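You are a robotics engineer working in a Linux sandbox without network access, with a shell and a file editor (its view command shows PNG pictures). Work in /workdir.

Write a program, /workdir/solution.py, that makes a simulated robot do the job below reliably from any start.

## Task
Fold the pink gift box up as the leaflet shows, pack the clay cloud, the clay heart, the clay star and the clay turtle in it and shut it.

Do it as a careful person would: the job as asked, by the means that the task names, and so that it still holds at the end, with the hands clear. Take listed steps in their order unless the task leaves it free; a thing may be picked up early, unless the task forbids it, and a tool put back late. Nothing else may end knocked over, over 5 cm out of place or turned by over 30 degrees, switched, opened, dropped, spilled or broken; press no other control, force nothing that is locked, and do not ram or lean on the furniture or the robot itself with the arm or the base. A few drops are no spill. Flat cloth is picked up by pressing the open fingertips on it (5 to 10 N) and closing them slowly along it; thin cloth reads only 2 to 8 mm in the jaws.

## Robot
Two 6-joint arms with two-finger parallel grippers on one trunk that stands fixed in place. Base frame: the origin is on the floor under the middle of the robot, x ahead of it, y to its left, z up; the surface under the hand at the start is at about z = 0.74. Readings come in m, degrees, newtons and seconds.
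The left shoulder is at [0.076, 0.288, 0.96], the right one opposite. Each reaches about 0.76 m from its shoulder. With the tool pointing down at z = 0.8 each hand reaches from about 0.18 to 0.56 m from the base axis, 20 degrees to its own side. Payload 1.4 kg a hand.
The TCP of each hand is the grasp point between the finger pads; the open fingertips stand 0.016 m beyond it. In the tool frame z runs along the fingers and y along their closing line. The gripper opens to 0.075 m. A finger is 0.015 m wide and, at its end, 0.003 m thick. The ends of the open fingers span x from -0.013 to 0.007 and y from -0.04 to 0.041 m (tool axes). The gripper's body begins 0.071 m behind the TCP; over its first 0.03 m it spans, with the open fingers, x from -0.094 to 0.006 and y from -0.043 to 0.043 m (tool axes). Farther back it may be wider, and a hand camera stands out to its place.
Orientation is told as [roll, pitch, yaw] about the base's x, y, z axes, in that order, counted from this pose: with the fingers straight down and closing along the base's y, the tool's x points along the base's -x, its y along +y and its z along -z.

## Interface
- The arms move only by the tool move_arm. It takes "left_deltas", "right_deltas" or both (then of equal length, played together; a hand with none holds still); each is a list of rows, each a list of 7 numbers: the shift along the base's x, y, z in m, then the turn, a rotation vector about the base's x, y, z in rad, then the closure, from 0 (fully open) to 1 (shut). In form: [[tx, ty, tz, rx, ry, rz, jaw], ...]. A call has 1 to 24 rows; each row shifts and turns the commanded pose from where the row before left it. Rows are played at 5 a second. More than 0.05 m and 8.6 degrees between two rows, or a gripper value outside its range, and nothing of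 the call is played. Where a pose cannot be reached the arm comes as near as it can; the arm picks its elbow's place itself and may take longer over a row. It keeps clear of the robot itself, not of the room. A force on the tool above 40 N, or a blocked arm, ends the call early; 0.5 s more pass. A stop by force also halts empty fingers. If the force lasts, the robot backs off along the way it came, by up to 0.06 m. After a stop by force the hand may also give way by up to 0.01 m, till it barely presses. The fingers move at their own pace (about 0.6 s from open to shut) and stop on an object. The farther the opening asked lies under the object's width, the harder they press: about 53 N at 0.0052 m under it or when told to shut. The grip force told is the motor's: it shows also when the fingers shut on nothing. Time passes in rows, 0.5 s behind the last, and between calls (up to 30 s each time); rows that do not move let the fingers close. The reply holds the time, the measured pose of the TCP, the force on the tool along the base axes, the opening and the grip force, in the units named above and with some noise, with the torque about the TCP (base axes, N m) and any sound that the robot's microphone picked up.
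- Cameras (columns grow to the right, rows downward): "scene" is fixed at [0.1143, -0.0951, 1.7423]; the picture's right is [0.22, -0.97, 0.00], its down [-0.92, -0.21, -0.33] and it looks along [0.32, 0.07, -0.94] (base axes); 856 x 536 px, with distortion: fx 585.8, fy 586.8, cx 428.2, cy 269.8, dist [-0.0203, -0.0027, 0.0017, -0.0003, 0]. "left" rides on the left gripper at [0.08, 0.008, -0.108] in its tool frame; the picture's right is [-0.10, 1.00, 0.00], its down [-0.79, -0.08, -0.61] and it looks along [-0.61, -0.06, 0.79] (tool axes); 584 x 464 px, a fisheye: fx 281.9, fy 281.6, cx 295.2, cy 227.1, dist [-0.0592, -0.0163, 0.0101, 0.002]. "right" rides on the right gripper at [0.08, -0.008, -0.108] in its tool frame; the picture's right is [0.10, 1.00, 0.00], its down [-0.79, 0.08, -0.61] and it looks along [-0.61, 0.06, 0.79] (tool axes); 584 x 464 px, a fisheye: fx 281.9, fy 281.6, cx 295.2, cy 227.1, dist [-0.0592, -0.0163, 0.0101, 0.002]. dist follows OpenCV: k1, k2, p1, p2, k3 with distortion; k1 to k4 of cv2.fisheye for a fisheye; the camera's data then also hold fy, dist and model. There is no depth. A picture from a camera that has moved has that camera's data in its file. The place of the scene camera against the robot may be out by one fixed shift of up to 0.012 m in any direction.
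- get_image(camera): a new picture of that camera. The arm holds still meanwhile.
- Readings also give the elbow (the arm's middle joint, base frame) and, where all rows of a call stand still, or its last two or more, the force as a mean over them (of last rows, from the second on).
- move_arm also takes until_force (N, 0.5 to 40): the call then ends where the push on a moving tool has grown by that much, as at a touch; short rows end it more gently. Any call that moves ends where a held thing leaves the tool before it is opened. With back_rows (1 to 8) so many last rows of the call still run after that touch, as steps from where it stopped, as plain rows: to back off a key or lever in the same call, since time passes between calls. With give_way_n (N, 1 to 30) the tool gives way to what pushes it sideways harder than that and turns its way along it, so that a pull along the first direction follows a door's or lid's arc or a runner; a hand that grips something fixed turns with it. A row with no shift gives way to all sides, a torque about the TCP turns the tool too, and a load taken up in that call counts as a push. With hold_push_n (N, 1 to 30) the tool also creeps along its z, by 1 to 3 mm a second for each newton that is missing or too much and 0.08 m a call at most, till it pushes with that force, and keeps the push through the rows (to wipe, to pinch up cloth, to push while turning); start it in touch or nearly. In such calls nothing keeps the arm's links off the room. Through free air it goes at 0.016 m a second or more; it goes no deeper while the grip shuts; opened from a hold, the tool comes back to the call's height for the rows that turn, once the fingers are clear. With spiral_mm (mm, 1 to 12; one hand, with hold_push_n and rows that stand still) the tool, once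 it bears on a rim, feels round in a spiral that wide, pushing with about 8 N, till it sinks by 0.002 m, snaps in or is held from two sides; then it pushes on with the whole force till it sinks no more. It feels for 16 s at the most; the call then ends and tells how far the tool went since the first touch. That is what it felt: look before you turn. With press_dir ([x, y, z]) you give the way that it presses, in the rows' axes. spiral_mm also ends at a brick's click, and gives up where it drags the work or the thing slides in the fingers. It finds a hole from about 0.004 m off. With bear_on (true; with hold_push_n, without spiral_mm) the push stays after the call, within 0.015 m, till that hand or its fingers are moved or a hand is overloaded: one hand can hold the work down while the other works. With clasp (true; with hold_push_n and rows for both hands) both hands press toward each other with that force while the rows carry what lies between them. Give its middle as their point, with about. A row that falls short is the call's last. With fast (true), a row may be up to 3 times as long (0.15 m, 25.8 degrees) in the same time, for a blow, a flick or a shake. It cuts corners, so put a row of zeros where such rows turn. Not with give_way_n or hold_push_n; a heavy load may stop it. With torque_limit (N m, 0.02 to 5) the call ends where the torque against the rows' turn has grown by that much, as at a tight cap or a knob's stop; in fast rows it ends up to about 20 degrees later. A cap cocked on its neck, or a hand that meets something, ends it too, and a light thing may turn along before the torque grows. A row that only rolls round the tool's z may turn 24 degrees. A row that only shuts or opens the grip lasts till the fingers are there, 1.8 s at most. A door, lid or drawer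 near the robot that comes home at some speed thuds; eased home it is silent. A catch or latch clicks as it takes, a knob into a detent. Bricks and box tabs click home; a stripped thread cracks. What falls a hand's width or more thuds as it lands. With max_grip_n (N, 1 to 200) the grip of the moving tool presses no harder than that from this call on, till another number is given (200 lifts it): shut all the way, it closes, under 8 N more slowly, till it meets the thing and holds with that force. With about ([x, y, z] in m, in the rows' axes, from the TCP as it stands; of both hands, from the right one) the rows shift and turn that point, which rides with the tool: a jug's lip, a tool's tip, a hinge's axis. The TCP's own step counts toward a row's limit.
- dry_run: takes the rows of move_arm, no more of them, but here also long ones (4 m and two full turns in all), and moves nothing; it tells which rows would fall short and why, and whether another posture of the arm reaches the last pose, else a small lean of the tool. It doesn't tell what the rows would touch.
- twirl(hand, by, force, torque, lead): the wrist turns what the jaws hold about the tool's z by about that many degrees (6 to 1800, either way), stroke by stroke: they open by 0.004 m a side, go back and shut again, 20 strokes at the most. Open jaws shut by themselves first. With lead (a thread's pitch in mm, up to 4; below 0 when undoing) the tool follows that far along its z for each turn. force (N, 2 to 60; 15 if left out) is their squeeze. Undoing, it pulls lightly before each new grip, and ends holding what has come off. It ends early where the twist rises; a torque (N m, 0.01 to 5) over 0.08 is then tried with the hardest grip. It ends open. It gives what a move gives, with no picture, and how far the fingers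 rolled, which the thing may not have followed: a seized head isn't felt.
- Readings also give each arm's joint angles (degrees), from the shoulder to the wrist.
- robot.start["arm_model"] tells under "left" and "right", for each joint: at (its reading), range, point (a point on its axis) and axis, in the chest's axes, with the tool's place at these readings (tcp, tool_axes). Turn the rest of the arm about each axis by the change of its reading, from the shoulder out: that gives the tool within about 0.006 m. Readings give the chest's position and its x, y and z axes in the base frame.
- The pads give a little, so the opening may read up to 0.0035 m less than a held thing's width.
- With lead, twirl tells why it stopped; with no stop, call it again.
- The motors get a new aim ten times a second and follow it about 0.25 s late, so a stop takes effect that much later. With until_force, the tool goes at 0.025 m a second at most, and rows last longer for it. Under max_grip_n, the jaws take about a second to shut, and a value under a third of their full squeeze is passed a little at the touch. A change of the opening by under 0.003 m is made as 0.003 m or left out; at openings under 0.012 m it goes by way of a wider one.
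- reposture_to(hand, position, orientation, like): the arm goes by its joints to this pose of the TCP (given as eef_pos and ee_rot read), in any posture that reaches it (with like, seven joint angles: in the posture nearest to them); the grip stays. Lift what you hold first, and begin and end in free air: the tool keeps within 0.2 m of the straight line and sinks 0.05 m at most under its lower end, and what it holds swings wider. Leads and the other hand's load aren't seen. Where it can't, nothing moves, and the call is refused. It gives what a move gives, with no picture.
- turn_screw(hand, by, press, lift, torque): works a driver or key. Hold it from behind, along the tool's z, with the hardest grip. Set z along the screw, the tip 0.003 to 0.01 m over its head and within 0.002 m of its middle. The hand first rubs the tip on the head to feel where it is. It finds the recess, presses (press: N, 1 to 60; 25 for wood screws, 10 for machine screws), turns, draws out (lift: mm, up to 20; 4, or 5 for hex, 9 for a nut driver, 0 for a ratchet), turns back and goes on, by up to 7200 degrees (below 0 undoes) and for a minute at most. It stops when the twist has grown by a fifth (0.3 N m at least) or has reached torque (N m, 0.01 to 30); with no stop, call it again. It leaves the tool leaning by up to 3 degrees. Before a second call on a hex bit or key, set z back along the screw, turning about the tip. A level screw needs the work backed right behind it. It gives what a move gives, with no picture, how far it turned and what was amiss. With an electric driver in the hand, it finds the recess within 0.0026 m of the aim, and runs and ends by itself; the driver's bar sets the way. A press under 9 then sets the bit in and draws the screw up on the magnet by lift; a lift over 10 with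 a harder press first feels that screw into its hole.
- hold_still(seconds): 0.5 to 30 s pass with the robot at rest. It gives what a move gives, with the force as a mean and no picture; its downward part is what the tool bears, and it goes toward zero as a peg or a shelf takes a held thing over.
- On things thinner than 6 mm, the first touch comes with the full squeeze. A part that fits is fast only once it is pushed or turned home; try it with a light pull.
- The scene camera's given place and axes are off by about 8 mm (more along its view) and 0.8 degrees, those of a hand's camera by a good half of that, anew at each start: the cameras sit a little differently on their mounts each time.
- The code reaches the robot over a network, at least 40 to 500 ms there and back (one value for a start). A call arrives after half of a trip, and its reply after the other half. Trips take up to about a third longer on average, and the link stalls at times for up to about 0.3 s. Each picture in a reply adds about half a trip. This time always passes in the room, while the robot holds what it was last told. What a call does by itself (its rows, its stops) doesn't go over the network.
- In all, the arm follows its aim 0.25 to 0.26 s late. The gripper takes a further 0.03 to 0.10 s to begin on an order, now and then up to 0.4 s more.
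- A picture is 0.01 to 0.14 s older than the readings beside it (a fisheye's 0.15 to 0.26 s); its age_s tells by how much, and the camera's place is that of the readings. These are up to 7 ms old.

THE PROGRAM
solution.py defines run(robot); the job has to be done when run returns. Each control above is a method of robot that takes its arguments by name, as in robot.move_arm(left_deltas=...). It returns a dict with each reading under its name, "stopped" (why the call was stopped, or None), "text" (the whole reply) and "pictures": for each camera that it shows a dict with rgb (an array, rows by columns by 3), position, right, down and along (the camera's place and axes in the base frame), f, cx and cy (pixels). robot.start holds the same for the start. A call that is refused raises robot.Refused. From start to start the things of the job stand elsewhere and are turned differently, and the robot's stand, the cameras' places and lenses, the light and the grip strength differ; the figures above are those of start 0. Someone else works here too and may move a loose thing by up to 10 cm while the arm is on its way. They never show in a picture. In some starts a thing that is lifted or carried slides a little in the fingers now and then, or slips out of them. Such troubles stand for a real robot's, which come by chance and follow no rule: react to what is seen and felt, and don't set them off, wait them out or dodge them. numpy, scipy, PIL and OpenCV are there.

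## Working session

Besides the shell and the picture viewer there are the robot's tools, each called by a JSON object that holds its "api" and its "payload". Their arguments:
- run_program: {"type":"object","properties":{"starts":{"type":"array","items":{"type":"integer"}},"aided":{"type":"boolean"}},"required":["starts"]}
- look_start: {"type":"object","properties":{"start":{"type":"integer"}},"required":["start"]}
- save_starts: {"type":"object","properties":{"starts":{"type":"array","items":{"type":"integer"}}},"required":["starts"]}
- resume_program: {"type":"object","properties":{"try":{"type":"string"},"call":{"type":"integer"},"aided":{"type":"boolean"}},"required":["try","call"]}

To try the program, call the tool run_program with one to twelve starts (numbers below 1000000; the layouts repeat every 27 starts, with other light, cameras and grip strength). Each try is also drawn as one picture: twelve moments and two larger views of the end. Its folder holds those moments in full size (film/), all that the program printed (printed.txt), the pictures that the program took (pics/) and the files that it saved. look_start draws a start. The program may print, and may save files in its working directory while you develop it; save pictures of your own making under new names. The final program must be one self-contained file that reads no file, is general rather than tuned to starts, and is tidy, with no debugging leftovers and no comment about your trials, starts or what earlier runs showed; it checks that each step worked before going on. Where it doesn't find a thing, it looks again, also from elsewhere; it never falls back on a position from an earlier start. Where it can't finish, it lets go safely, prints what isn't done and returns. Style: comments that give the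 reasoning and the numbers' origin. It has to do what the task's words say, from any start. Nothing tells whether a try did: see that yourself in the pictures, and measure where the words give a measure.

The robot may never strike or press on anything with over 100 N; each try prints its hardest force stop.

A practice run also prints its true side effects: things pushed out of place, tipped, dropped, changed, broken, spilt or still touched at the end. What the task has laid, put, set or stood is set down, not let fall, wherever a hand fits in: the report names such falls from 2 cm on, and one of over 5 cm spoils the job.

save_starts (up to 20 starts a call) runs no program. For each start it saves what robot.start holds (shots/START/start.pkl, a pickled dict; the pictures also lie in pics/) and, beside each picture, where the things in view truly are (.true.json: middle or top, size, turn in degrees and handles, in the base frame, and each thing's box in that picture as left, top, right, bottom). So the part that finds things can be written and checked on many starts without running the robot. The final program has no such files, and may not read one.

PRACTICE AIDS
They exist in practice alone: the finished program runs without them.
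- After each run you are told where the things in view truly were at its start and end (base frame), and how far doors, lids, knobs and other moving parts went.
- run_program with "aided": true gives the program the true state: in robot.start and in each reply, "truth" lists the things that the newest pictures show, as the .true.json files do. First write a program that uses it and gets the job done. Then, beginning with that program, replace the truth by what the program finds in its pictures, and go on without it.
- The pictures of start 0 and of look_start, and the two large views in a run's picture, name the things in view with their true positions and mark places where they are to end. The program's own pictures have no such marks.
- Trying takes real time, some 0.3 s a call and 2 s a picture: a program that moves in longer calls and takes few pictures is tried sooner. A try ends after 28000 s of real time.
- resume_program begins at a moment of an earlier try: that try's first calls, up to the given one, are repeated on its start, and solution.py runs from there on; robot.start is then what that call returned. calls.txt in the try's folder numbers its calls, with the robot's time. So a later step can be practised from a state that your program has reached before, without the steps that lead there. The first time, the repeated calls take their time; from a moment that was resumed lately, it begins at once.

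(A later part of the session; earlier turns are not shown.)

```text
truly, parts that move: pink gift box left side turns from 90 (shut) to 0 (open) degrees: -0 at the start, -0 to 146.6 on the way, 89.6 at the end; pink gift box left front ear turns from 90 (shut) to 0 (open) degrees: -0 at the start, -23.7 to 142.6 on the way, 89.6 at the end; pink gift box left back ear turns from 90 (shut) to 0 (open) degrees: 0 at the start, -24 to 150.7 on the way, 89.4 at the end; pink gift box front wall turns from 90 (shut) to 0 (open) degrees: -0 at the start, -8 to 92.4 on the way, 89.5 at the end; pink gift box right front ear turns from 90 (shut) to 0 (open) degrees: -0 at the start, -23.4 to 142.1 on the way, 89.6 at the end; pink gift box wall top turns from 90 (shut) to 0 (open) degrees: -0 at the start, -0 to 97 on the way, 82.9 at the end; pink gift box inner wall turns from 90 (shut) to 0 (open) degrees: 0 at the start, -0.6 to 111.2 on the way, 96.3 at the end; pink gift box right side turns from 90 (shut) to 0 (open) degrees: -0 at the start, -0.3 to 146.6 on the way, 90 at the end
Trouble in rolling the front over: left hand out of reach, approached as far as the arm can
Trouble in packing the heart: the heart is not in the left hand
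The box is folded, packed and shut.

start 183: the program ran to its end; ended at 1570 s after 777 calls; force stops 0; side effects: none; picture: runs/076_start183/film.png
truly, at the start (base frame, m): pink gift box middle [0.367, -0.116, 0.741], turned -82.0 degrees; clay cloud middle [0.311, 0.134, 0.749], turned 121.0 degrees; pink gift box inside top [0.369, -0.116, 0.743], turned -82.0 degrees; clay heart middle [0.462, 0.165, 0.749], turned -142.0 degrees; clay star middle [0.402, -0.269, 0.749], turned -61.0 degrees; clay turtle middle [0.553, -0.316, 0.749], turned 120.0 degrees; pink gift box left front ear middle [0.247, -0.029, 0.741], turned to -0.0 degrees (shut 90.0, open 0.0); pink gift box left side middle [0.353, -0.015, 0.741], turned to -0.0 degrees (shut 90.0, open 0.0); pink gift box front wall middle [0.261, -0.13, 0.741], turned to -0.0 degrees (shut 90.0, open 0.0); pink gift box wall top middle [0.232, -0.134, 0.741], turned to -0.0 degrees (shut 90.0, open 0.0); pink gift box inner wall middle [0.204, -0.138, 0.741], turned to 0.0 degrees (shut 90.0, open 0.0); pink gift box right front ear middle [0.274, -0.231, 0.741], turned to -0.0 degrees (shut 90.0, open 0.0); pink gift box left back ear middle [0.459, 0.0, 0.741], turned to 0.0 degrees (shut 90.0, open 0.0); pink gift box right side middle [0.381, -0.217, 0.741], turned to -0.0 degrees (shut 90.0, open 0.0); pink gift box back wall middle [0.473, -0.101, 0.741], turned to -0.0 degrees (shut 90.0, open 0.0); pink gift box right back ear middle [0.487, -0.202, 0.741], turned to 0.0 degrees (shut 90.0, open 0.0)
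truly, at the end (base frame, m): pink gift box wall top middle [0.38, -0.108, 0.793], turned to 85.9 degrees (shut 90.0, open 0.0); pink gift box front wall middle [0.38, -0.111, 0.767], turned to 89.5 degrees (shut 90.0, open 0.0); pink gift box inner wall middle [0.38, -0.104, 0.768], turned to 93.3 degrees (shut 90.0, open 0.0); pink gift box lid flap middle [0.379, -0.099, 0.77], turned to 86.8 degrees (shut 90.0, open 0.0); pink gift box left side middle [0.3, -0.033, 0.767], turned to 90.2 degrees (shut 90.0, open 0.0); pink gift box left lid wing middle [0.305, -0.028, 0.772], turned to 92.1 degrees (shut 90.0, open 0.0); pink gift box lid middle [0.376, -0.022, 0.792], turned to 92.9 degrees (shut 90.0, open 0.0); pink gift box left back ear middle [0.325, 0.047, 0.767], turned to 89.5 degrees (shut 90.0, open 0.0); pink gift box back wall middle [0.372, 0.053, 0.767], turned to 87.5 degrees (shut 90.0, open 0.0); pink gift box right side middle [0.452, -0.026, 0.767], turned to 91.1 degrees (shut 90.0, open 0.0); box leaflet middle [0.641, 0.277, 0.873], turned -97.0 degrees
truly, parts that move: pink gift box left front ear turns from 90 (shut) to 0 (open) degrees: -0 at the start, -29.5 to 142 on the way, 89.6 at the end; pink gift box left side turns from 90 (shut) to 0 (open) degrees: -0 at the start, -0 to 149 on the way, 90.2 at the end; pink gift box front wall turns from 90 (shut) to 0 (open) degrees: -0 at the start, -2.3 to 92.2 on the way, 89.5 at the end; pink gift box wall top turns from 90 (shut) to 0 (open) degrees: -0 at the start, -0 to 96.7 on the way, 85.9 at the end; pink gift box inner wall turns from 90 (shut) to 0 (open) degrees: 0 at the start, 0 to 107.3 on the way, 93.3 at the end; pink gift box right front ear turns from 90 (shut)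 to 0 (open) degrees: -0 at the start, -21.2 to 142.2 on the way, 89.6 at the end; pink gift box left back ear turns from 90 (shut) to 0 (open) degrees: 0 at the start, -30 to 149.8 on the way, 89.5 at the end; pink gift box right side turns from 90 (shut) to 0 (open) degrees: -0 at the start, -0.2 to 145.8 on the way, 91.1 at the end
Trouble in putting the star aside: stopped in row 1 (right hand): the held thing left the tool; the commanded pose is now the meas
Trouble in packing the heart: the heart is not in the left hand
The box is folded, packed and shut.

start 139: the program ran to its end; ended at 1702 s after 833 calls; force stops 0; side effects: charm heart was dropped, not set down; clay heart was let fall 7 cm into its place; picture: runs/076_start139/film.png
truly, at the start (base frame, m): pink gift box middle [0.302, 0.079, 0.741], turned -102.0 degrees; clay cloud middle [0.352, 0.308, 0.749], turned -136.0 degrees; pink gift box inside top [0.303, 0.079, 0.743], turned -102.0 degrees; clay heart middle [0.331, 0.42, 0.749], turned -89.0 degrees; clay star middle [0.572, -0.137, 0.749], turned 153.0 degrees; clay turtle middle [0.294, -0.099, 0.749], turned -35.0 degrees; pink gift box right side middle [0.281, -0.021, 0.741], turned to -0.0 degrees (shut 90.0, open 0.0); pink gift box right front ear middle [0.176, 0.001, 0.741], turned to -0.0 degrees (shut 90.0, open 0.0); pink gift box front wall middle [0.197, 0.101, 0.741], turned to -0.0 degrees (shut 90.0, open 0.0); pink gift box right back ear middle [0.386, -0.042, 0.741], turned to 0.0 degrees (shut 90.0, open 0.0); pink gift box wall top middle [0.168, 0.107, 0.741], turned to -0.0 degrees (shut 90.0, open 0.0); pink gift box back wall middle [0.407, 0.058, 0.741], turned to -0.0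 degrees (shut 90.0, open 0.0); pink gift box inner wall middle [0.14, 0.112, 0.741], turned to -0.0 degrees (shut 90.0, open 0.0); pink gift box left side middle [0.322, 0.179, 0.741], turned to -0.0 degrees (shut 90.0, open 0.0); pink gift box left front ear middle [0.217, 0.201, 0.741], turned to -0.0 degrees (shut 90.0, open 0.0); pink gift box left back ear middle [0.427, 0.158, 0.741], turned to 0.0 degrees (shut 90.0, open 0.0)
truly, at the end (base frame, m): pink gift box back wall middle [0.374, -0.169, 0.767], turned to 89.6 degrees (shut 90.0, open 0.0); pink gift box right lid wing middle [0.308, -0.086, 0.769], turned to 91.2 degrees (shut 90.0, open 0.0); pink gift box right side middle [0.303, -0.082, 0.767], turned to 89.5 degrees (shut 90.0, open 0.0); pink gift box lid middle [0.38, -0.093, 0.789], turned to 92.8 degrees (shut 90.0, open 0.0); pink gift box left side middle [0.456, -0.093, 0.767], turned to 90.1 degrees (shut 90.0, open 0.0); box leaflet middle [0.595, 0.403, 0.873], turned -106.0 degrees; pink gift box wall top middle [0.386, -0.01, 0.793], turned to 86.6 degrees (shut 90.0, open 0.0); pink gift box lid flap middle [0.385, -0.017, 0.765], turned to 87.3 degrees (shut 90.0, open 0.0); pink gift box inner wall middle [0.385, -0.013, 0.768], turned to 92.6 degrees (shut 90.0, open 0.0); pink gift box front wall middle [0.386, -0.006, 0.767], turned to 89.4 degrees (shut 90.0, open 0.0)
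truly, parts that move: pink gift box right side turns from 90 (shut) to 0 (open) degrees: -0 at the start, -0.1 to 147.6 on the way, 89.5 at the end; pink gift box right front ear turns from 90 (shut) to 0 (open) degrees: -0 at the start, -26.2 to 140.4 on the way, 89.6 at the end; pink gift box front wall turns from 90 (shut) to 0 (open) degrees: -0 at the start, -7.1 to 91.4 on the way, 89.4 at the end; pink gift box right back ear turns from 90 (shut) to 0 (open) degrees: 0 at the start, -26.6 to 152.9 on the way, 89.6 at the end; pink gift box wall top turns from 90 (shut) to 0 (open) degrees: -0 at the start, -0 to 97.4 on the way, 86.6 at the end; pink gift box back wall turns from 90 (shut) to 0 (open) degrees: -0 at the start, -1.3 to 90.5 on the way, 89.6 at the end; pink gift box inner wall turns from 90 (shut) to 0 (open) degrees: -0 at the start, -0 to 112.1 on the way, 92.6 at the end; pink gift box left side turns from 90 (shut) to 0 (open) degrees: -0 at the start, -0 to 145.4 on the way, 90.1 at the end
Trouble in raising the first side: the blank slips off the finger
Trouble in raising the left side: no way to reach it
Trouble in packing the heart: stopped in row 19 (left hand): the held thing left the tool; the commanded pose is now the measured 
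The box is folded, packed and shut.

start 166: the program ran to its end; ended at 1746 s after 827 calls; force stops 0; side effects: none; picture: runs/076_start166/film.png
truly, at the start (base frame, m): pink gift box middle [0.302, 0.079, 0.741], turned -102.0 degrees; clay cloud middle [0.352, 0.308, 0.749], turned -136.0 degrees; pink gift box inside top [0.303, 0.079, 0.743], turned -102.0 degrees; clay heart middle [0.331, 0.42, 0.749], turned -89.0 degrees; clay star middle [0.572, -0.137, 0.749], turned 153.0 degrees; clay turtle middle [0.294, -0.099, 0.749], turned -35.0 degrees; pink gift box right side middle [0.281, -0.021, 0.741], turned to -0.0 degrees (shut 90.0, open 0.0); pink gift box right front ear middle [0.176, 0.001, 0.741], turned to -0.0 degrees (shut 90.0, open 0.0); pink gift box right back ear middle [0.386, -0.042, 0.741], turned to 0.0 degrees (shut 90.0, open 0.0); pink gift box front wall middle [0.197, 0.101, 0.741], turned to -0.0 degrees (shut 90.0, open 0.0); pink gift box wall top middle [0.168, 0.107, 0.741], turned to -0.0 degrees (shut 90.0, open 0.0); pink gift box back wall middle [0.407, 0.058, 0.741], turned to -0.0 degrees (shut 90.0, open 0.0); pink gift box inner wall middle [0.14, 0.112, 0.741], turned to -0.0 degrees (shut 90.0, open 0.0); pink gift box left side middle [0.322, 0.179, 0.741], turned to -0.0 degrees (shut 90.0, open 0.0); pink gift box left front ear middle [0.217, 0.201, 0.741], turned to -0.0 degrees (shut 90.0, open 0.0); pink gift box left back ear middle [0.427, 0.158, 0.741], turned to 0.0 degrees (shut 90.0, open 0.0)
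truly, at the end (base frame, m): pink gift box back wall middle [0.388, -0.175, 0.767], turned to 87.6 degrees (shut 90.0, open 0.0); pink gift box right lid wing middle [0.315, -0.098, 0.771], turned to 91.5 degrees (shut 90.0, open 0.0); pink gift box right side middle [0.31, -0.094, 0.767], turned to 89.6 degrees (shut 90.0, open 0.0); pink gift box lid middle [0.386, -0.099, 0.791], turned to 93.4 degrees (shut 90.0, open 0.0); pink gift box left side middle [0.462, -0.09, 0.767], turned to 90.7 degrees (shut 90.0, open 0.0); pink gift box wall top middle [0.384, -0.014, 0.793], turned to 82.6 degrees (shut 90.0, open 0.0); pink gift box lid flap middle [0.385, -0.022, 0.769], turned to 86.4 degrees (shut 90.0, open 0.0); box leaflet middle [0.595, 0.403, 0.873], turned -106.0 degrees; pink gift box inner wall middle [0.385, -0.017, 0.768], turned to 96.5 degrees (shut 90.0, open 0.0); pink gift box front wall middle [0.384, -0.01, 0.767], turned to 89.5 degrees (shut 90.0, open 0.0)
truly, parts that move: pink gift box right side turns from 90 (shut) to 0 (open) degrees: -0 at the start, -0.3 to 147.8 on the way, 89.6 at the end; pink gift box right front ear turns from 90 (shut) to 0 (open) degrees: -0 at the start, -26.7 to 141.1 on the way, 89.6 at the end; pink gift box right back ear turns from 90 (shut) to 0 (open) degrees: 0 at the start, -27 to 151.7 on the way, 89.4 at the end; pink gift box front wall turns from 90 (shut) to 0 (open) degrees: -0 at the start, -6 to 91.4 on the way, 89.5 at the end; pink gift box wall top turns from 90 (shut) to 0 (open) degrees: -0 at the start, -1.2 to 97.5 on the way, 82.6 at the end; pink gift box back wall turns from 90 (shut) to 0 (open) degrees: -0 at the start, -0.3 to 90.5 on the way, 87.6 at the end; pink gift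 box inner wall turns from 90 (shut) to 0 (open) degrees: -0 at the start, -0.6 to 111.4 on the way, 96.5 at the end; pink gift box left side turns from 90 (shut) to 0 (open) degrees: -0 at the start, -0 to 147.9 on the way, 90.7 at the end
Trouble in raising the first side: the blank slips off the finger
The box is folded, packed and shut.

start 140: the program ran to its end; ended at 1482 s after 725 calls; force stops 1, the hardest at 40 N; side effects: none; picture: runs/076_start140/film.png
truly, at the start (base frame, m): pink gift box middle [0.371, 0.045, 0.741], turned -103.0 degrees; clay cloud middle [0.484, 0.327, 0.749], turned 79.0 degrees; pink gift box inside top [0.373, 0.045, 0.743], turned -103.0 degrees; clay heart middle [0.391, 0.229, 0.749], turned -161.0 degrees; clay star middle [0.471, -0.209, 0.749], turned 44.0 degrees; clay turtle middle [0.549, -0.179, 0.749], turned 47.0 degrees; pink gift box left front ear middle [0.29, 0.169, 0.741], turned to -0.0 degrees (shut 90.0, open 0.0); pink gift box left side middle [0.394, 0.144, 0.741], turned to -0.0 degrees (shut 90.0, open 0.0); pink gift box front wall middle [0.267, 0.07, 0.741], turned to -0.0 degrees (shut 90.0, open 0.0); pink gift box wall top middle [0.238, 0.076, 0.741], turned to -0.0 degrees (shut 90.0, open 0.0); pink gift box inner wall middle [0.211, 0.083, 0.741], turned to 0.0 degrees (shut 90.0, open 0.0); pink gift box left back ear middle [0.498, 0.12, 0.741], turned to 0.0 degrees (shut 90.0, open 0.0); pink gift box back wall middle [0.475, 0.02, 0.741], turned to -0.0 degrees (shut 90.0, open 0.0); pink gift box right front ear middle [0.243, -0.029, 0.741], turned to -0.0 degrees (shut 90.0, open 0.0); pink gift box right side middle [0.347, -0.054, 0.741],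 turned to -0.0 degrees (shut 90.0, open 0.0); pink gift box left lid wing middle [0.599, 0.085, 0.741], turned to 0.0 degrees (shut 90.0, open 0.0)
truly, at the end (base frame, m): pink gift box middle [0.395, 0.025, 0.741], turned 6.0 degrees; pink gift box left back ear middle [0.339, 0.098, 0.767], turned to 89.4 degrees (shut 90.0, open 0.0); pink gift box back wall middle [0.386, 0.107, 0.767], turned to 87.5 degrees (shut 90.0, open 0.0); pink gift box wall top middle [0.404, -0.053, 0.793], turned to 85.8 degrees (shut 90.0, open 0.0); pink gift box left lid wing middle [0.324, 0.021, 0.773], turned to 92.3 degrees (shut 90.0, open 0.0); pink gift box lid middle [0.394, 0.032, 0.793], turned to 92.1 degrees (shut 90.0, open 0.0); pink gift box left side middle [0.319, 0.017, 0.767], turned to 89.6 degrees (shut 90.0, open 0.0); pink gift box front wall middle [0.404, -0.056, 0.767], turned to 89.5 degrees (shut 90.0, open 0.0); pink gift box inner wall middle [0.404, -0.049, 0.768], turned to 93.4 degrees (shut 90.0, open 0.0); pink gift box lid flap middle [0.403, -0.045, 0.773], turned to 87.6 degrees (shut 90.0, open 0.0); pink gift box right side middle [0.471, 0.034, 0.767], turned to 90.3 degrees (shut 90.0, open 0.0)
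truly, parts that move: pink gift box left front ear turns from 90 (shut) to 0 (open) degrees: -0 at the start, -28.7 to 142.1 on the way, 89.6 at the end; pink gift box left side turns from 90 (shut) to 0 (open) degrees: -0 at the start, -0.7 to 148.7 on the way, 89.6 at the end; pink gift box front wall turns from 90 (shut) to 0 (open) degrees: -0 at the start, -3.9 to 91.7 on the way, 89.5 at the end; pink gift box wall top turns from 90 (shut) to 0 (open) degrees: -0 at the start, -0.6 to 97.3 on the way, 85.8 at the end; pink gift box inner wall turns from 90 (shut) to 0 (open) degrees: 0 at the start, 0 to 109.8 on the way, 93.4 at the end; pink gift box left back ear turns from 90 (shut) to 0 (open) degrees: 0 at the start, -29.2 to 150.8 on the way, 89.4 at the end; pink gift box back wall turns from 90 (shut) to 0 (open) degrees: -0 at the start, -1.3 to 90.5 on the way, 87.5 at the end; pink gift box right front ear turns from 90 (shut) to 0 (open) degrees: -0 at the start, -23.1 to 140.6 on the way, 89.6 at the end
Trouble in putting the turtle aside: stopped in row 3 (right hand): the held thing left the tool; the commanded pose is now the me
Trouble in packing the star: stopped in row 3 (left hand): the held thing left the tool; the commanded pose is now the measured on
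The box is folded, packed and shut.

start 143: the program ran to its end; ended at 1600 s after 738 calls; force stops 1, the hardest at 40 N; side effects: none; picture: runs/076_start143/film.png
truly, at the start (base frame, m): pink gift box middle [0.397, 0.055, 0.741], turned -116.0 degrees; clay cloud middle [0.445, 0.261, 0.749], turned -111.0 degrees; pink gift box inside top [0.399, 0.054, 0.743], turned -116.0 degrees; clay heart middle [0.334, 0.28, 0.749], turned -35.0 degrees; clay star middle [0.606, -0.211, 0.749], turned 177.0 degrees; clay turtle middle [0.757, -0.126, 0.749], turned 41.0 degrees; pink gift box wall top middle [0.274, 0.113, 0.741], turned to -0.0 degrees (shut 90.0, open 0.0); pink gift box front wall middle [0.3, 0.101, 0.741], turned to -0.0 degrees (shut 90.0, open 0.0); pink gift box inner wall middle [0.248, 0.126, 0.741], turned to 0.0 degrees (shut 90.0, open 0.0); pink gift box left front ear middle [0.344, 0.193, 0.741], turned to -0.0 degrees (shut 90.0, open 0.0); pink gift box left side middle [0.441, 0.147, 0.741], turned to -0.0 degrees (shut 90.0, open 0.0); pink gift box right front ear middle [0.256, 0.009, 0.741], turned to -0.0 degrees (shut 90.0, open 0.0); pink gift box right side middle [0.353, -0.037, 0.741], turned to -0.0 degrees (shut 90.0, open 0.0); pink gift box back wall middle [0.494, 0.008, 0.741], turned to -0.0 degrees (shut 90.0, open 0.0); pink gift box left back ear middle [0.537, 0.101, 0.741], turned to 0.0 degrees (shut 90.0, open 0.0); pink gift box right back ear middle [0.449, -0.083, 0.741], turned to 0.0 degrees (shut 90.0, open 0.0)
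truly, at the end (base frame, m): pink gift box left back ear middle [0.45, 0.13, 0.767], turned to 89.5 degrees (shut 90.0, open 0.0); pink gift box left lid wing middle [0.416, 0.06, 0.77], turned to 92.2 degrees (shut 90.0, open 0.0); pink gift box left side middle [0.41, 0.056, 0.767], turned to 89.6 degrees (shut 90.0, open 0.0); pink gift box back wall middle [0.498, 0.127, 0.767], turned to 87.6 degrees (shut 90.0, open 0.0); pink gift box lid middle [0.487, 0.052, 0.79], turned to 94.2 degrees (shut 90.0, open 0.0); pink gift box wall top middle [0.475, -0.032, 0.793], turned to 86.0 degrees (shut 90.0, open 0.0); pink gift box front wall middle [0.475, -0.036, 0.767], turned to 89.5 degrees (shut 90.0, open 0.0); pink gift box inner wall middle [0.476, -0.029, 0.768], turned to 93.1 degrees (shut 90.0, open 0.0); pink gift box lid flap middle [0.476, -0.024, 0.767], turned to 85.6 degrees (shut 90.0, open 0.0)
truly, parts that move: pink gift box wall top turns from 90 (shut) to 0 (open) degrees: -0 at the start, -1 to 97.3 on the way, 86 at the end; pink gift box front wall turns from 90 (shut) to 0 (open) degrees: -0 at the start, -3.3 to 93.4 on the way, 89.5 at the end; pink gift box inner wall turns from 90 (shut) to 0 (open) degrees: 0 at the start, -0.6 to 108.9 on the way, 93.1 at the end; pink gift box left front ear turns from 90 (shut) to 0 (open) degrees: -0 at the start, -20.3 to 140.9 on the way, 89.6 at the end; pink gift box left side turns from 90 (shut) to 0 (open) degrees: -0 at the start, -0 to 145.4 on the way, 89.6 at the end; pink gift box right front ear turns from 90 (shut) to 0 (open) degrees: -0 at the start, -17 to 141.4 on the way, 89.6 at the end; pink gift box right side turns from 90 (shut) to 0 (open) degrees: -0 at the start,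 -0 to 144 on the way, 90.2 at the end; pink gift box back wall turns from 90 (shut) to 0 (open) degrees: -0 at the start, -0 to 90.5 on the way, 87.6 at the end
Trouble in rolling the front over: stopped in row 12 (right hand): the held thing left the tool; the commanded pose is now the mea
The box is folded, packed and shut.

start 150: the program ran to its end; ended at 1633 s after 781 calls; force stops 0; side effects: none; picture: runs/076_start150/film.png
truly, at the start (base frame, m): pink gift box middle [0.391, -0.077, 0.741], turned -80.0 degrees; clay cloud middle [0.441, 0.287, 0.749], turned 59.0 degrees; pink gift box inside top [0.393, -0.077, 0.743], turned -80.0 degrees; clay heart middle [0.538, 0.203, 0.749], turned -160.0 degrees; clay star middle [0.724, -0.168, 0.749], turned -41.0 degrees; clay turtle middle [0.531, -0.236, 0.749], turned -69.0 degrees; pink gift box left side middle [0.373, 0.024, 0.741], turned to -0.0 degrees (shut 90.0, open 0.0); pink gift box left back ear middle [0.478, 0.042, 0.741], turned to 0.0 degrees (shut 90.0, open 0.0); pink gift box right front ear middle [0.304, -0.196, 0.741], turned to -0.0 degrees (shut 90.0, open 0.0); pink gift box left front ear middle [0.268, 0.005, 0.741], turned to -0.0 degrees (shut 90.0, open 0.0); pink gift box front wall middle [0.286, -0.096, 0.741], turned to -0.0 degrees (shut 90.0, open 0.0); pink gift box wall top middle [0.257, -0.101, 0.741], turned to -0.0 degrees (shut 90.0, open 0.0); pink gift box inner wall middle [0.229, -0.106, 0.741], turned to 0.0 degrees (shut 90.0, open 0.0); pink gift box right side middle [0.409, -0.177, 0.741], turned to -0.0 degrees (shut 90.0, open 0.0); pink gift box left lid wing middle [0.584, 0.051, 0.741], turned to 0.0 degrees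 (shut 90.0, open 0.0); pink gift box back wall middle [0.497, -0.058, 0.741], turned to -0.0 degrees (shut 90.0, open 0.0)
truly, at the end (base frame, m): pink gift box middle [0.437, -0.151, 0.741], turned -127.0 degrees; clay cloud middle [0.441, 0.287, 0.749], turned 59.0 degrees; pink gift box inside top [0.439, -0.152, 0.743], turned -127.0 degrees; clay heart middle [0.265, 0.416, 0.749], turned -160.0 degrees; clay star middle [0.422, 0.404, 0.749], turned 72.0 degrees; clay turtle middle [0.348, 0.411, 0.749], turned 52.0 degrees; pink gift box right side middle [0.389, -0.214, 0.767], turned to 82.2 degrees (shut 90.0, open 0.0); pink gift box right front ear middle [0.346, -0.146, 0.771], turned to 94.9 degrees (shut 90.0, open 0.0); pink gift box inner wall middle [0.36, -0.093, 0.819], turned to 1.3 degrees (shut 90.0, open 0.0); pink gift box right back ear middle [0.469, -0.239, 0.771], turned to 88.1 degrees (shut 90.0, open 0.0); pink gift box wall top middle [0.355, -0.089, 0.791], turned to 37.1 degrees (shut 90.0, open 0.0); pink gift box front wall middle [0.363, -0.095, 0.765], turned to 64.6 degrees (shut 90.0, open 0.0); pink gift box left front ear middle [0.407, -0.06, 0.773], turned to 89.4 degrees (shut 90.0, open 0.0); pink gift box back wall middle [0.523, -0.215, 0.743], turned to 3.2 degrees (shut 90.0, open 0.0); pink gift box right lid wing middle [0.552, -0.351, 0.749], turned to 7.5 degrees (shut 90.0, open 0.0); pink gift box left back ear middle [0.533, -0.155, 0.773], turned to 88.6 degrees (shut 90.0, open 0.0)
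truly, parts that move: pink gift box left side turns from 90 (shut) to 0 (open) degrees: -0 at the start, -0 to 147.3 on the way, 77.1 at the end; pink gift box left back ear turns from 90 (shut) to 0 (open) degrees: 0 at the start, -25.8 to 150.9 on the way, 88.6 at the end; pink gift box right front ear turns from 90 (shut) to 0 (open) degrees: -0 at the start, -23.7 to 171.4 on the way, 94.9 at the end; pink gift box left front ear turns from 90 (shut) to 0 (open) degrees: -0 at the start, -25.5 to 171.5 on the way, 89.4 at the end; pink gift box front wall turns from 90 (shut) to 0 (open) degrees: -0 at the start, -51.6 to 111.8 on the way, 64.6 at the end; pink gift box wall top turns from 90 (shut) to 0 (open) degrees: -0 at the start, -7.2 to 151.3 on the way, 37.1 at the end; pink gift box inner wall turns from 90 (shut) to 0 (open) degrees: 0 at the start, -6.1 to 11 on the way, 1.3 at the end; pink gift box right side turns from 90 (shut) to 0 (open) degrees: -0 at the start, -0.7 to 145.9 on the way, 82.2 at the end
Trouble in raising the front: the right hand has no hold of the card
Trouble in raising the front: the right hand has no hold of the card
Trouble in folding 1 ears: the card does not look as it should
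Trouble in raising the left side: the card does not look as it should
Trouble in raising the left side: the card does not look as it should
Trouble in folding 1 ears: the card does not look as it should
Trouble in rolling the front over: the inner wall is not down
Trouble in rolling the front over: the inner wall is not down
Trouble in rolling the front over: the inner wall is not down
DEV STOP before rolling the front over

start 138: the program ran to its end; ended at 1599 s after 785 calls; force stops 0; side effects: none; picture: runs/076_start138/film.png
truly, at the start (base frame, m): pink gift box middle [0.416, -0.057, 0.741], turned 170.0 degrees; clay cloud middle [0.644, 0.155, 0.749], turned 78.0 degrees; pink gift box inside top [0.416, -0.059, 0.743], turned 170.0 degrees; clay heart middle [0.587, -0.27, 0.749], turned -73.0 degrees; clay star middle [0.262, -0.202, 0.749], turned -92.0 degrees; clay turtle middle [0.22, -0.063, 0.749], turned 86.0 degrees; pink gift box right lid wing middle [0.29, -0.251, 0.741], turned to 0.0 degrees (shut 90.0, open 0.0); pink gift box lid middle [0.381, -0.264, 0.741], turned to 0.0 degrees (shut 90.0, open 0.0); pink gift box right back ear middle [0.298, -0.145, 0.741], turned to 0.0 degrees (shut 90.0, open 0.0); pink gift box back wall middle [0.398, -0.163, 0.741], turned to -0.0 degrees (shut 90.0, open 0.0); pink gift box lid flap middle [0.364, -0.359, 0.741], turned to 0.0 degrees (shut 90.0, open 0.0); pink gift box left lid wing middle [0.47, -0.283, 0.741], turned to 0.0 degrees (shut 90.0, open 0.0); pink gift box right front ear middle [0.334, 0.066, 0.741], turned to -0.0 degrees (shut 90.0, open 0.0); pink gift box right side middle [0.316, -0.04, 0.741], turned to -0.0 degrees (shut 90.0, open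 0.0); pink gift box left back ear middle [0.499, -0.18, 0.741], turned to 0.0 degrees (shut 90.0, open 0.0); pink gift box front wall middle [0.435, 0.048, 0.741], turned to -0.0 degrees (shut 90.0, open 0.0)
truly, at the end (base frame, m): pink gift box middle [0.339, -0.114, 0.741], turned -36.0 degrees; pink gift box wall top middle [0.292, -0.178, 0.793], turned to 84.9 degrees (shut 90.0, open 0.0); pink gift box front wall middle [0.29, -0.18, 0.767], turned to 89.5 degrees (shut 90.0, open 0.0); pink gift box inner wall middle [0.294, -0.175, 0.768], turned to 94.2 degrees (shut 90.0, open 0.0); pink gift box lid flap middle [0.297, -0.171, 0.771], turned to 87.0 degrees (shut 90.0, open 0.0); pink gift box lid middle [0.343, -0.109, 0.792], turned to 92.8 degrees (shut 90.0, open 0.0); pink gift box right lid wing middle [0.398, -0.153, 0.772], turned to 92.4 degrees (shut 90.0, open 0.0); pink gift box right side middle [0.4, -0.16, 0.767], turned to 89.6 degrees (shut 90.0, open 0.0); pink gift box left lid wing middle [0.284, -0.069, 0.772], turned to 92.0 degrees (shut 90.0, open 0.0); pink gift box left side middle [0.277, -0.069, 0.767], turned to 89.6 degrees (shut 90.0, open 0.0); pink gift box back wall middle [0.388, -0.048, 0.767], turned to 87.5 degrees (shut 90.0, open 0.0); pink gift box left back ear middle [0.346, -0.023, 0.767], turned to 89.4 degrees (shut 90.0, open 0.0)
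truly, parts that move: pink gift box right lid wing turns from 90 (shut) to 0 (open) degrees: 0 at the start, 0 to 156.4 on the way, 92.4 at the end; pink gift box lid turns from 90 (shut) to 0 (open) degrees: 0 at the start, -2.2 to 92.8 on the way, 92.8 at the end; pink gift box right back ear turns from 90 (shut) to 0 (open) degrees: 0 at the start, -20.8 to 151.7 on the way, 89.4 at the end; pink gift box back wall turns from 90 (shut) to 0 (open) degrees: -0 at the start, -1.4 to 90.5 on the way, 87.5 at the end; pink gift box lid flap turns from 90 (shut) to 0 (open) degrees: 0 at the start, -13.6 to 125.8 on the way, 87 at the end; pink gift box left lid wing turns from 90 (shut) to 0 (open) degrees: 0 at the start, 0 to 155.8 on the way, 92 at the end; pink gift box right front ear turns from 90 (shut) to 0 (open) degrees: -0 at the start, -20.5 to 141.2 on the way, 89.6 at the end; pink gift box right side turns from 90 (shut) to 0 (open) degrees: -0 at the start, -0.1 to 145.5 on the way, 89.6 at the end
The box is folded, packed and shut.

start 154: the program ran to its end; ended at 1433 s after 697 calls; force stops 0; side effects: none; picture: runs/076_start154/film.png
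truly, at the start (base frame, m): pink gift box middle [0.35, 0.018, 0.741], turned -93.0 degrees; clay cloud middle [0.424, 0.207, 0.749], turned -146.0 degrees; pink gift box inside top [0.352, 0.018, 0.743], turned -93.0 degrees; clay heart middle [0.338, 0.32, 0.749], turned 172.0 degrees; clay star middle [0.479, -0.173, 0.749], turned -18.0 degrees; clay turtle middle [0.369, -0.171, 0.749], turned 141.0 degrees; pink gift box right side middle [0.344, -0.084, 0.741], turned to -0.0 degrees (shut 90.0, open 0.0); pink gift box right back ear middle [0.45, -0.09, 0.741], turned to 0.0 degrees (shut 90.0, open 0.0); pink gift box right front ear middle [0.237, -0.077, 0.741], turned to -0.0 degrees (shut 90.0, open 0.0); pink gift box left side middle [0.356, 0.12, 0.741], turned to -0.0 degrees (shut 90.0, open 0.0); pink gift box left front ear middle [0.249, 0.126, 0.741], turned to -0.0 degrees (shut 90.0, open 0.0); pink gift box back wall middle [0.457, 0.012, 0.741], turned to -0.0 degrees (shut 90.0, open 0.0); pink gift box right lid wing middle [0.557, -0.086, 0.741], turned to 0.0 degrees (shut 90.0, open 0.0); pink gift box front wall middle [0.243, 0.025, 0.741], turned to -0.0 degrees (shut 90.0, open 0.0); pink gift box wall top middle [0.214, 0.026, 0.741], turned to -0.0 degrees (shut 90.0, open 0.0); pink gift box left back ear middle [0.462, 0.114, 0.741], turned to 0.0 degrees (shut 90.0, open 0.0)
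truly, at the end (base frame, m): pink gift box wall top middle [0.413, -0.114, 0.793], turned to 87.2 degrees (shut 90.0, open 0.0); pink gift box front wall middle [0.413, -0.117, 0.767], turned to 89.4 degrees (shut 90.0, open 0.0); pink gift box inner wall middle [0.413, -0.11, 0.768], turned to 92.0 degrees (shut 90.0, open 0.0); pink gift box lid flap middle [0.413, -0.105, 0.77], turned to 86.8 degrees (shut 90.0, open 0.0); pink gift box left back ear middle [0.369, 0.045, 0.767], turned to 89.5 degrees (shut 90.0, open 0.0); pink gift box left side middle [0.338, -0.033, 0.767], turned to 90.3 degrees (shut 90.0, open 0.0); pink gift box back wall middle [0.417, 0.048, 0.767], turned to 87.5 degrees (shut 90.0, open 0.0); pink gift box left lid wing middle [0.343, -0.029, 0.772], turned to 92.0 degrees (shut 90.0, open 0.0); pink gift box lid middle [0.415, -0.028, 0.792], turned to 92.9 degrees (shut 90.0, open 0.0); box leaflet middle [0.662, 0.368, 0.873], turned -84.0 degrees; pink gift box right side middle [0.491, -0.037, 0.767], turned to 89.6 degrees (shut 90.0, open 0.0)
truly, parts that move: pink gift box right side turns from 90 (shut) to 0 (open) degrees: -0 at the start, -0 to 145.9 on the way, 89.6 at the end; pink gift box right back ear turns from 90 (shut) to 0 (open) degrees: 0 at the start, -22 to 149.8 on the way, 89.4 at the end; pink gift box right front ear turns from 90 (shut) to 0 (open) degrees: -0 at the start, -21.7 to 140.9 on the way, 89.6 at the end; pink gift box left side turns from 90 (shut) to 0 (open) degrees: -0 at the start, -0.6 to 148.5 on the way, 90.3 at the end; pink gift box left front ear turns from 90 (shut) to 0 (open) degrees: -0 at the start, -27.8 to 141.5 on the way, 89.6 at the end; pink gift box back wall turns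 from 90 (shut) to 0 (open) degrees: -0 at the start, -0.5 to 90.5 on the way, 87.5 at the end; pink gift box right lid wing turns from 90 (shut) to 0 (open) degrees: 0 at the start, 0 to 156 on the way, 92 at the end; pink gift box front wall turns from 90 (shut) to 0 (open) degrees: -0 at the start, -5.1 to 91.7 on the way, 89.4 at the end
Trouble in putting the cloud aside: stopped in row 6 (left hand): the held thing left the tool; the commanded pose is now the meas
The box is folded, packed and shut.

start 135: the program ran to its end; ended at 1597 s after 790 calls; force stops 0; side effects: none; picture: runs/076_start135/film.png
truly, at the start (base frame, m): pink gift box middle [0.353, -0.079, 0.741], turned -87.0 degrees; clay cloud middle [0.467, 0.232, 0.749], turned -117.0 degrees; pink gift box inside top [0.354, -0.079, 0.743], turned -87.0 degrees; clay heart middle [0.505, 0.09, 0.749], turned -57.0 degrees; clay star middle [0.49, -0.348, 0.749], turned -131.0 degrees; clay turtle middle [0.666, -0.236, 0.749], turned 84.0 degrees; pink gift box right side middle [0.357, -0.181, 0.741], turned to -0.0 degrees (shut 90.0, open 0.0); pink gift box right front ear middle [0.25, -0.186, 0.741], turned to -0.0 degrees (shut 90.0, open 0.0); pink gift box right back ear middle [0.464, -0.176, 0.741], turned to 0.0 degrees (shut 90.0, open 0.0); pink gift box front wall middle [0.245, -0.084, 0.741], turned to -0.0 degrees (shut 90.0, open 0.0); pink gift box wall top middle [0.217, -0.085, 0.741], turned to -0.0 degrees (shut 90.0, open 0.0); pink gift box left front ear middle [0.241, 0.018, 0.741], turned to -0.0 degrees (shut 90.0, open 0.0); pink gift box inner wall middle [0.188, -0.087, 0.741], turned to 0.0 degrees (shut 90.0, open 0.0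); pink gift box left side middle [0.348, 0.023, 0.741], turned to -0.0 degrees (shut 90.0, open 0.0); pink gift box back wall middle [0.46, -0.074, 0.741], turned to -0.0 degrees (shut 90.0, open 0.0); pink gift box right lid wing middle [0.569, -0.161, 0.741], turned to 0.0 degrees (shut 90.0, open 0.0)
truly, at the end (base frame, m): pink gift box left back ear middle [0.36, 0.08, 0.767], turned to 89.5 degrees (shut 90.0, open 0.0); pink gift box wall top middle [0.419, -0.073, 0.793], turned to 86.3 degrees (shut 90.0, open 0.0); pink gift box back wall middle [0.407, 0.088, 0.767], turned to 87.6 degrees (shut 90.0, open 0.0); pink gift box front wall middle [0.419, -0.076, 0.767], turned to 89.4 degrees (shut 90.0, open 0.0); pink gift box inner wall middle [0.419, -0.069, 0.768], turned to 92.8 degrees (shut 90.0, open 0.0); pink gift box lid flap middle [0.418, -0.065, 0.77], turned to 86.6 degrees (shut 90.0, open 0.0); pink gift box left side middle [0.337, 0.0, 0.767], turned to 90.0 degrees (shut 90.0, open 0.0); pink gift box left lid wing middle [0.342, 0.004, 0.772], turned to 91.7 degrees (shut 90.0, open 0.0); pink gift box lid middle [0.413, 0.012, 0.792], turned to 93.1 degrees (shut 90.0, open 0.0); pink gift box right side middle [0.489, 0.011, 0.767], turned to 90.3 degrees (shut 90.0, open 0.0); box leaflet middle [0.682, 0.263, 0.873], turned -88.0 degrees
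truly, parts that move: pink gift box right side turns from 90 (shut) to 0 (open) degrees: -0 at the start, -1 to 144.8 on the way, 90.3 at the end; pink gift box right front ear turns from 90 (shut) to 0 (open) degrees: -0 at the start, -22.6 to 141.7 on the way, 89.6 at the end; pink gift box right back ear turns from 90 (shut) to 0 (open) degrees: 0 at the start, -22.6 to 148.4 on the way, 89.5 at the end; pink gift box front wall turns from 90 (shut) to 0 (open) degrees: -0 at the start, -0.4 to 92 on the way, 89.4 at the end; pink gift box wall top turns from 90 (shut) to 0 (open) degrees: -0 at the start, -1.1 to 96.8 on the way, 86.3 at the end; pink gift box left front ear turns from 90 (shut) to 0 (open) degrees: -0 at the start, -10.1 to 141.4 on the way, 89.6 at the end; pink gift box inner wall turns from 90 (shut) to 0 (open) degrees: 0 at the start, -1.3 to 106.8 on the way, 92.8 at the end; pink gift box left side turns from 90 (shut) to 0 (open) degrees: -0 at the start, -0 to 139.5 on the way, 90 at the end
The box is folded, packed and shut.
```

```bash
cd /workdir; ls; ls runs | tail -30; wc -l src/*.py
```

```text
MUJOCO_LOG.TXT
__pycache__
dev
old
pics
runs
shots
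solution.py
src
start0
073_start2
073_start21
074_start12
074_start17
074_start2
074_start21
075_start112
075_start117
075_start119
075_start121
075_start122
075_start124
075_start125
075_start126
075_start127
075_start128
075_start129
075_start130
076_start112
076_start129
076_start135
076_start138
076_start139
076_start140
076_start143
076_start150
076_start154
076_start156
076_start166
076_start183
   196 src/a_base.py
   149 src/b_card.py
   323 src/c_arm.py
   527 src/d_sight.py
   515 src/e_work.py
   594 src/f_steps.py
   439 src/g_job.py
  2743 total
```

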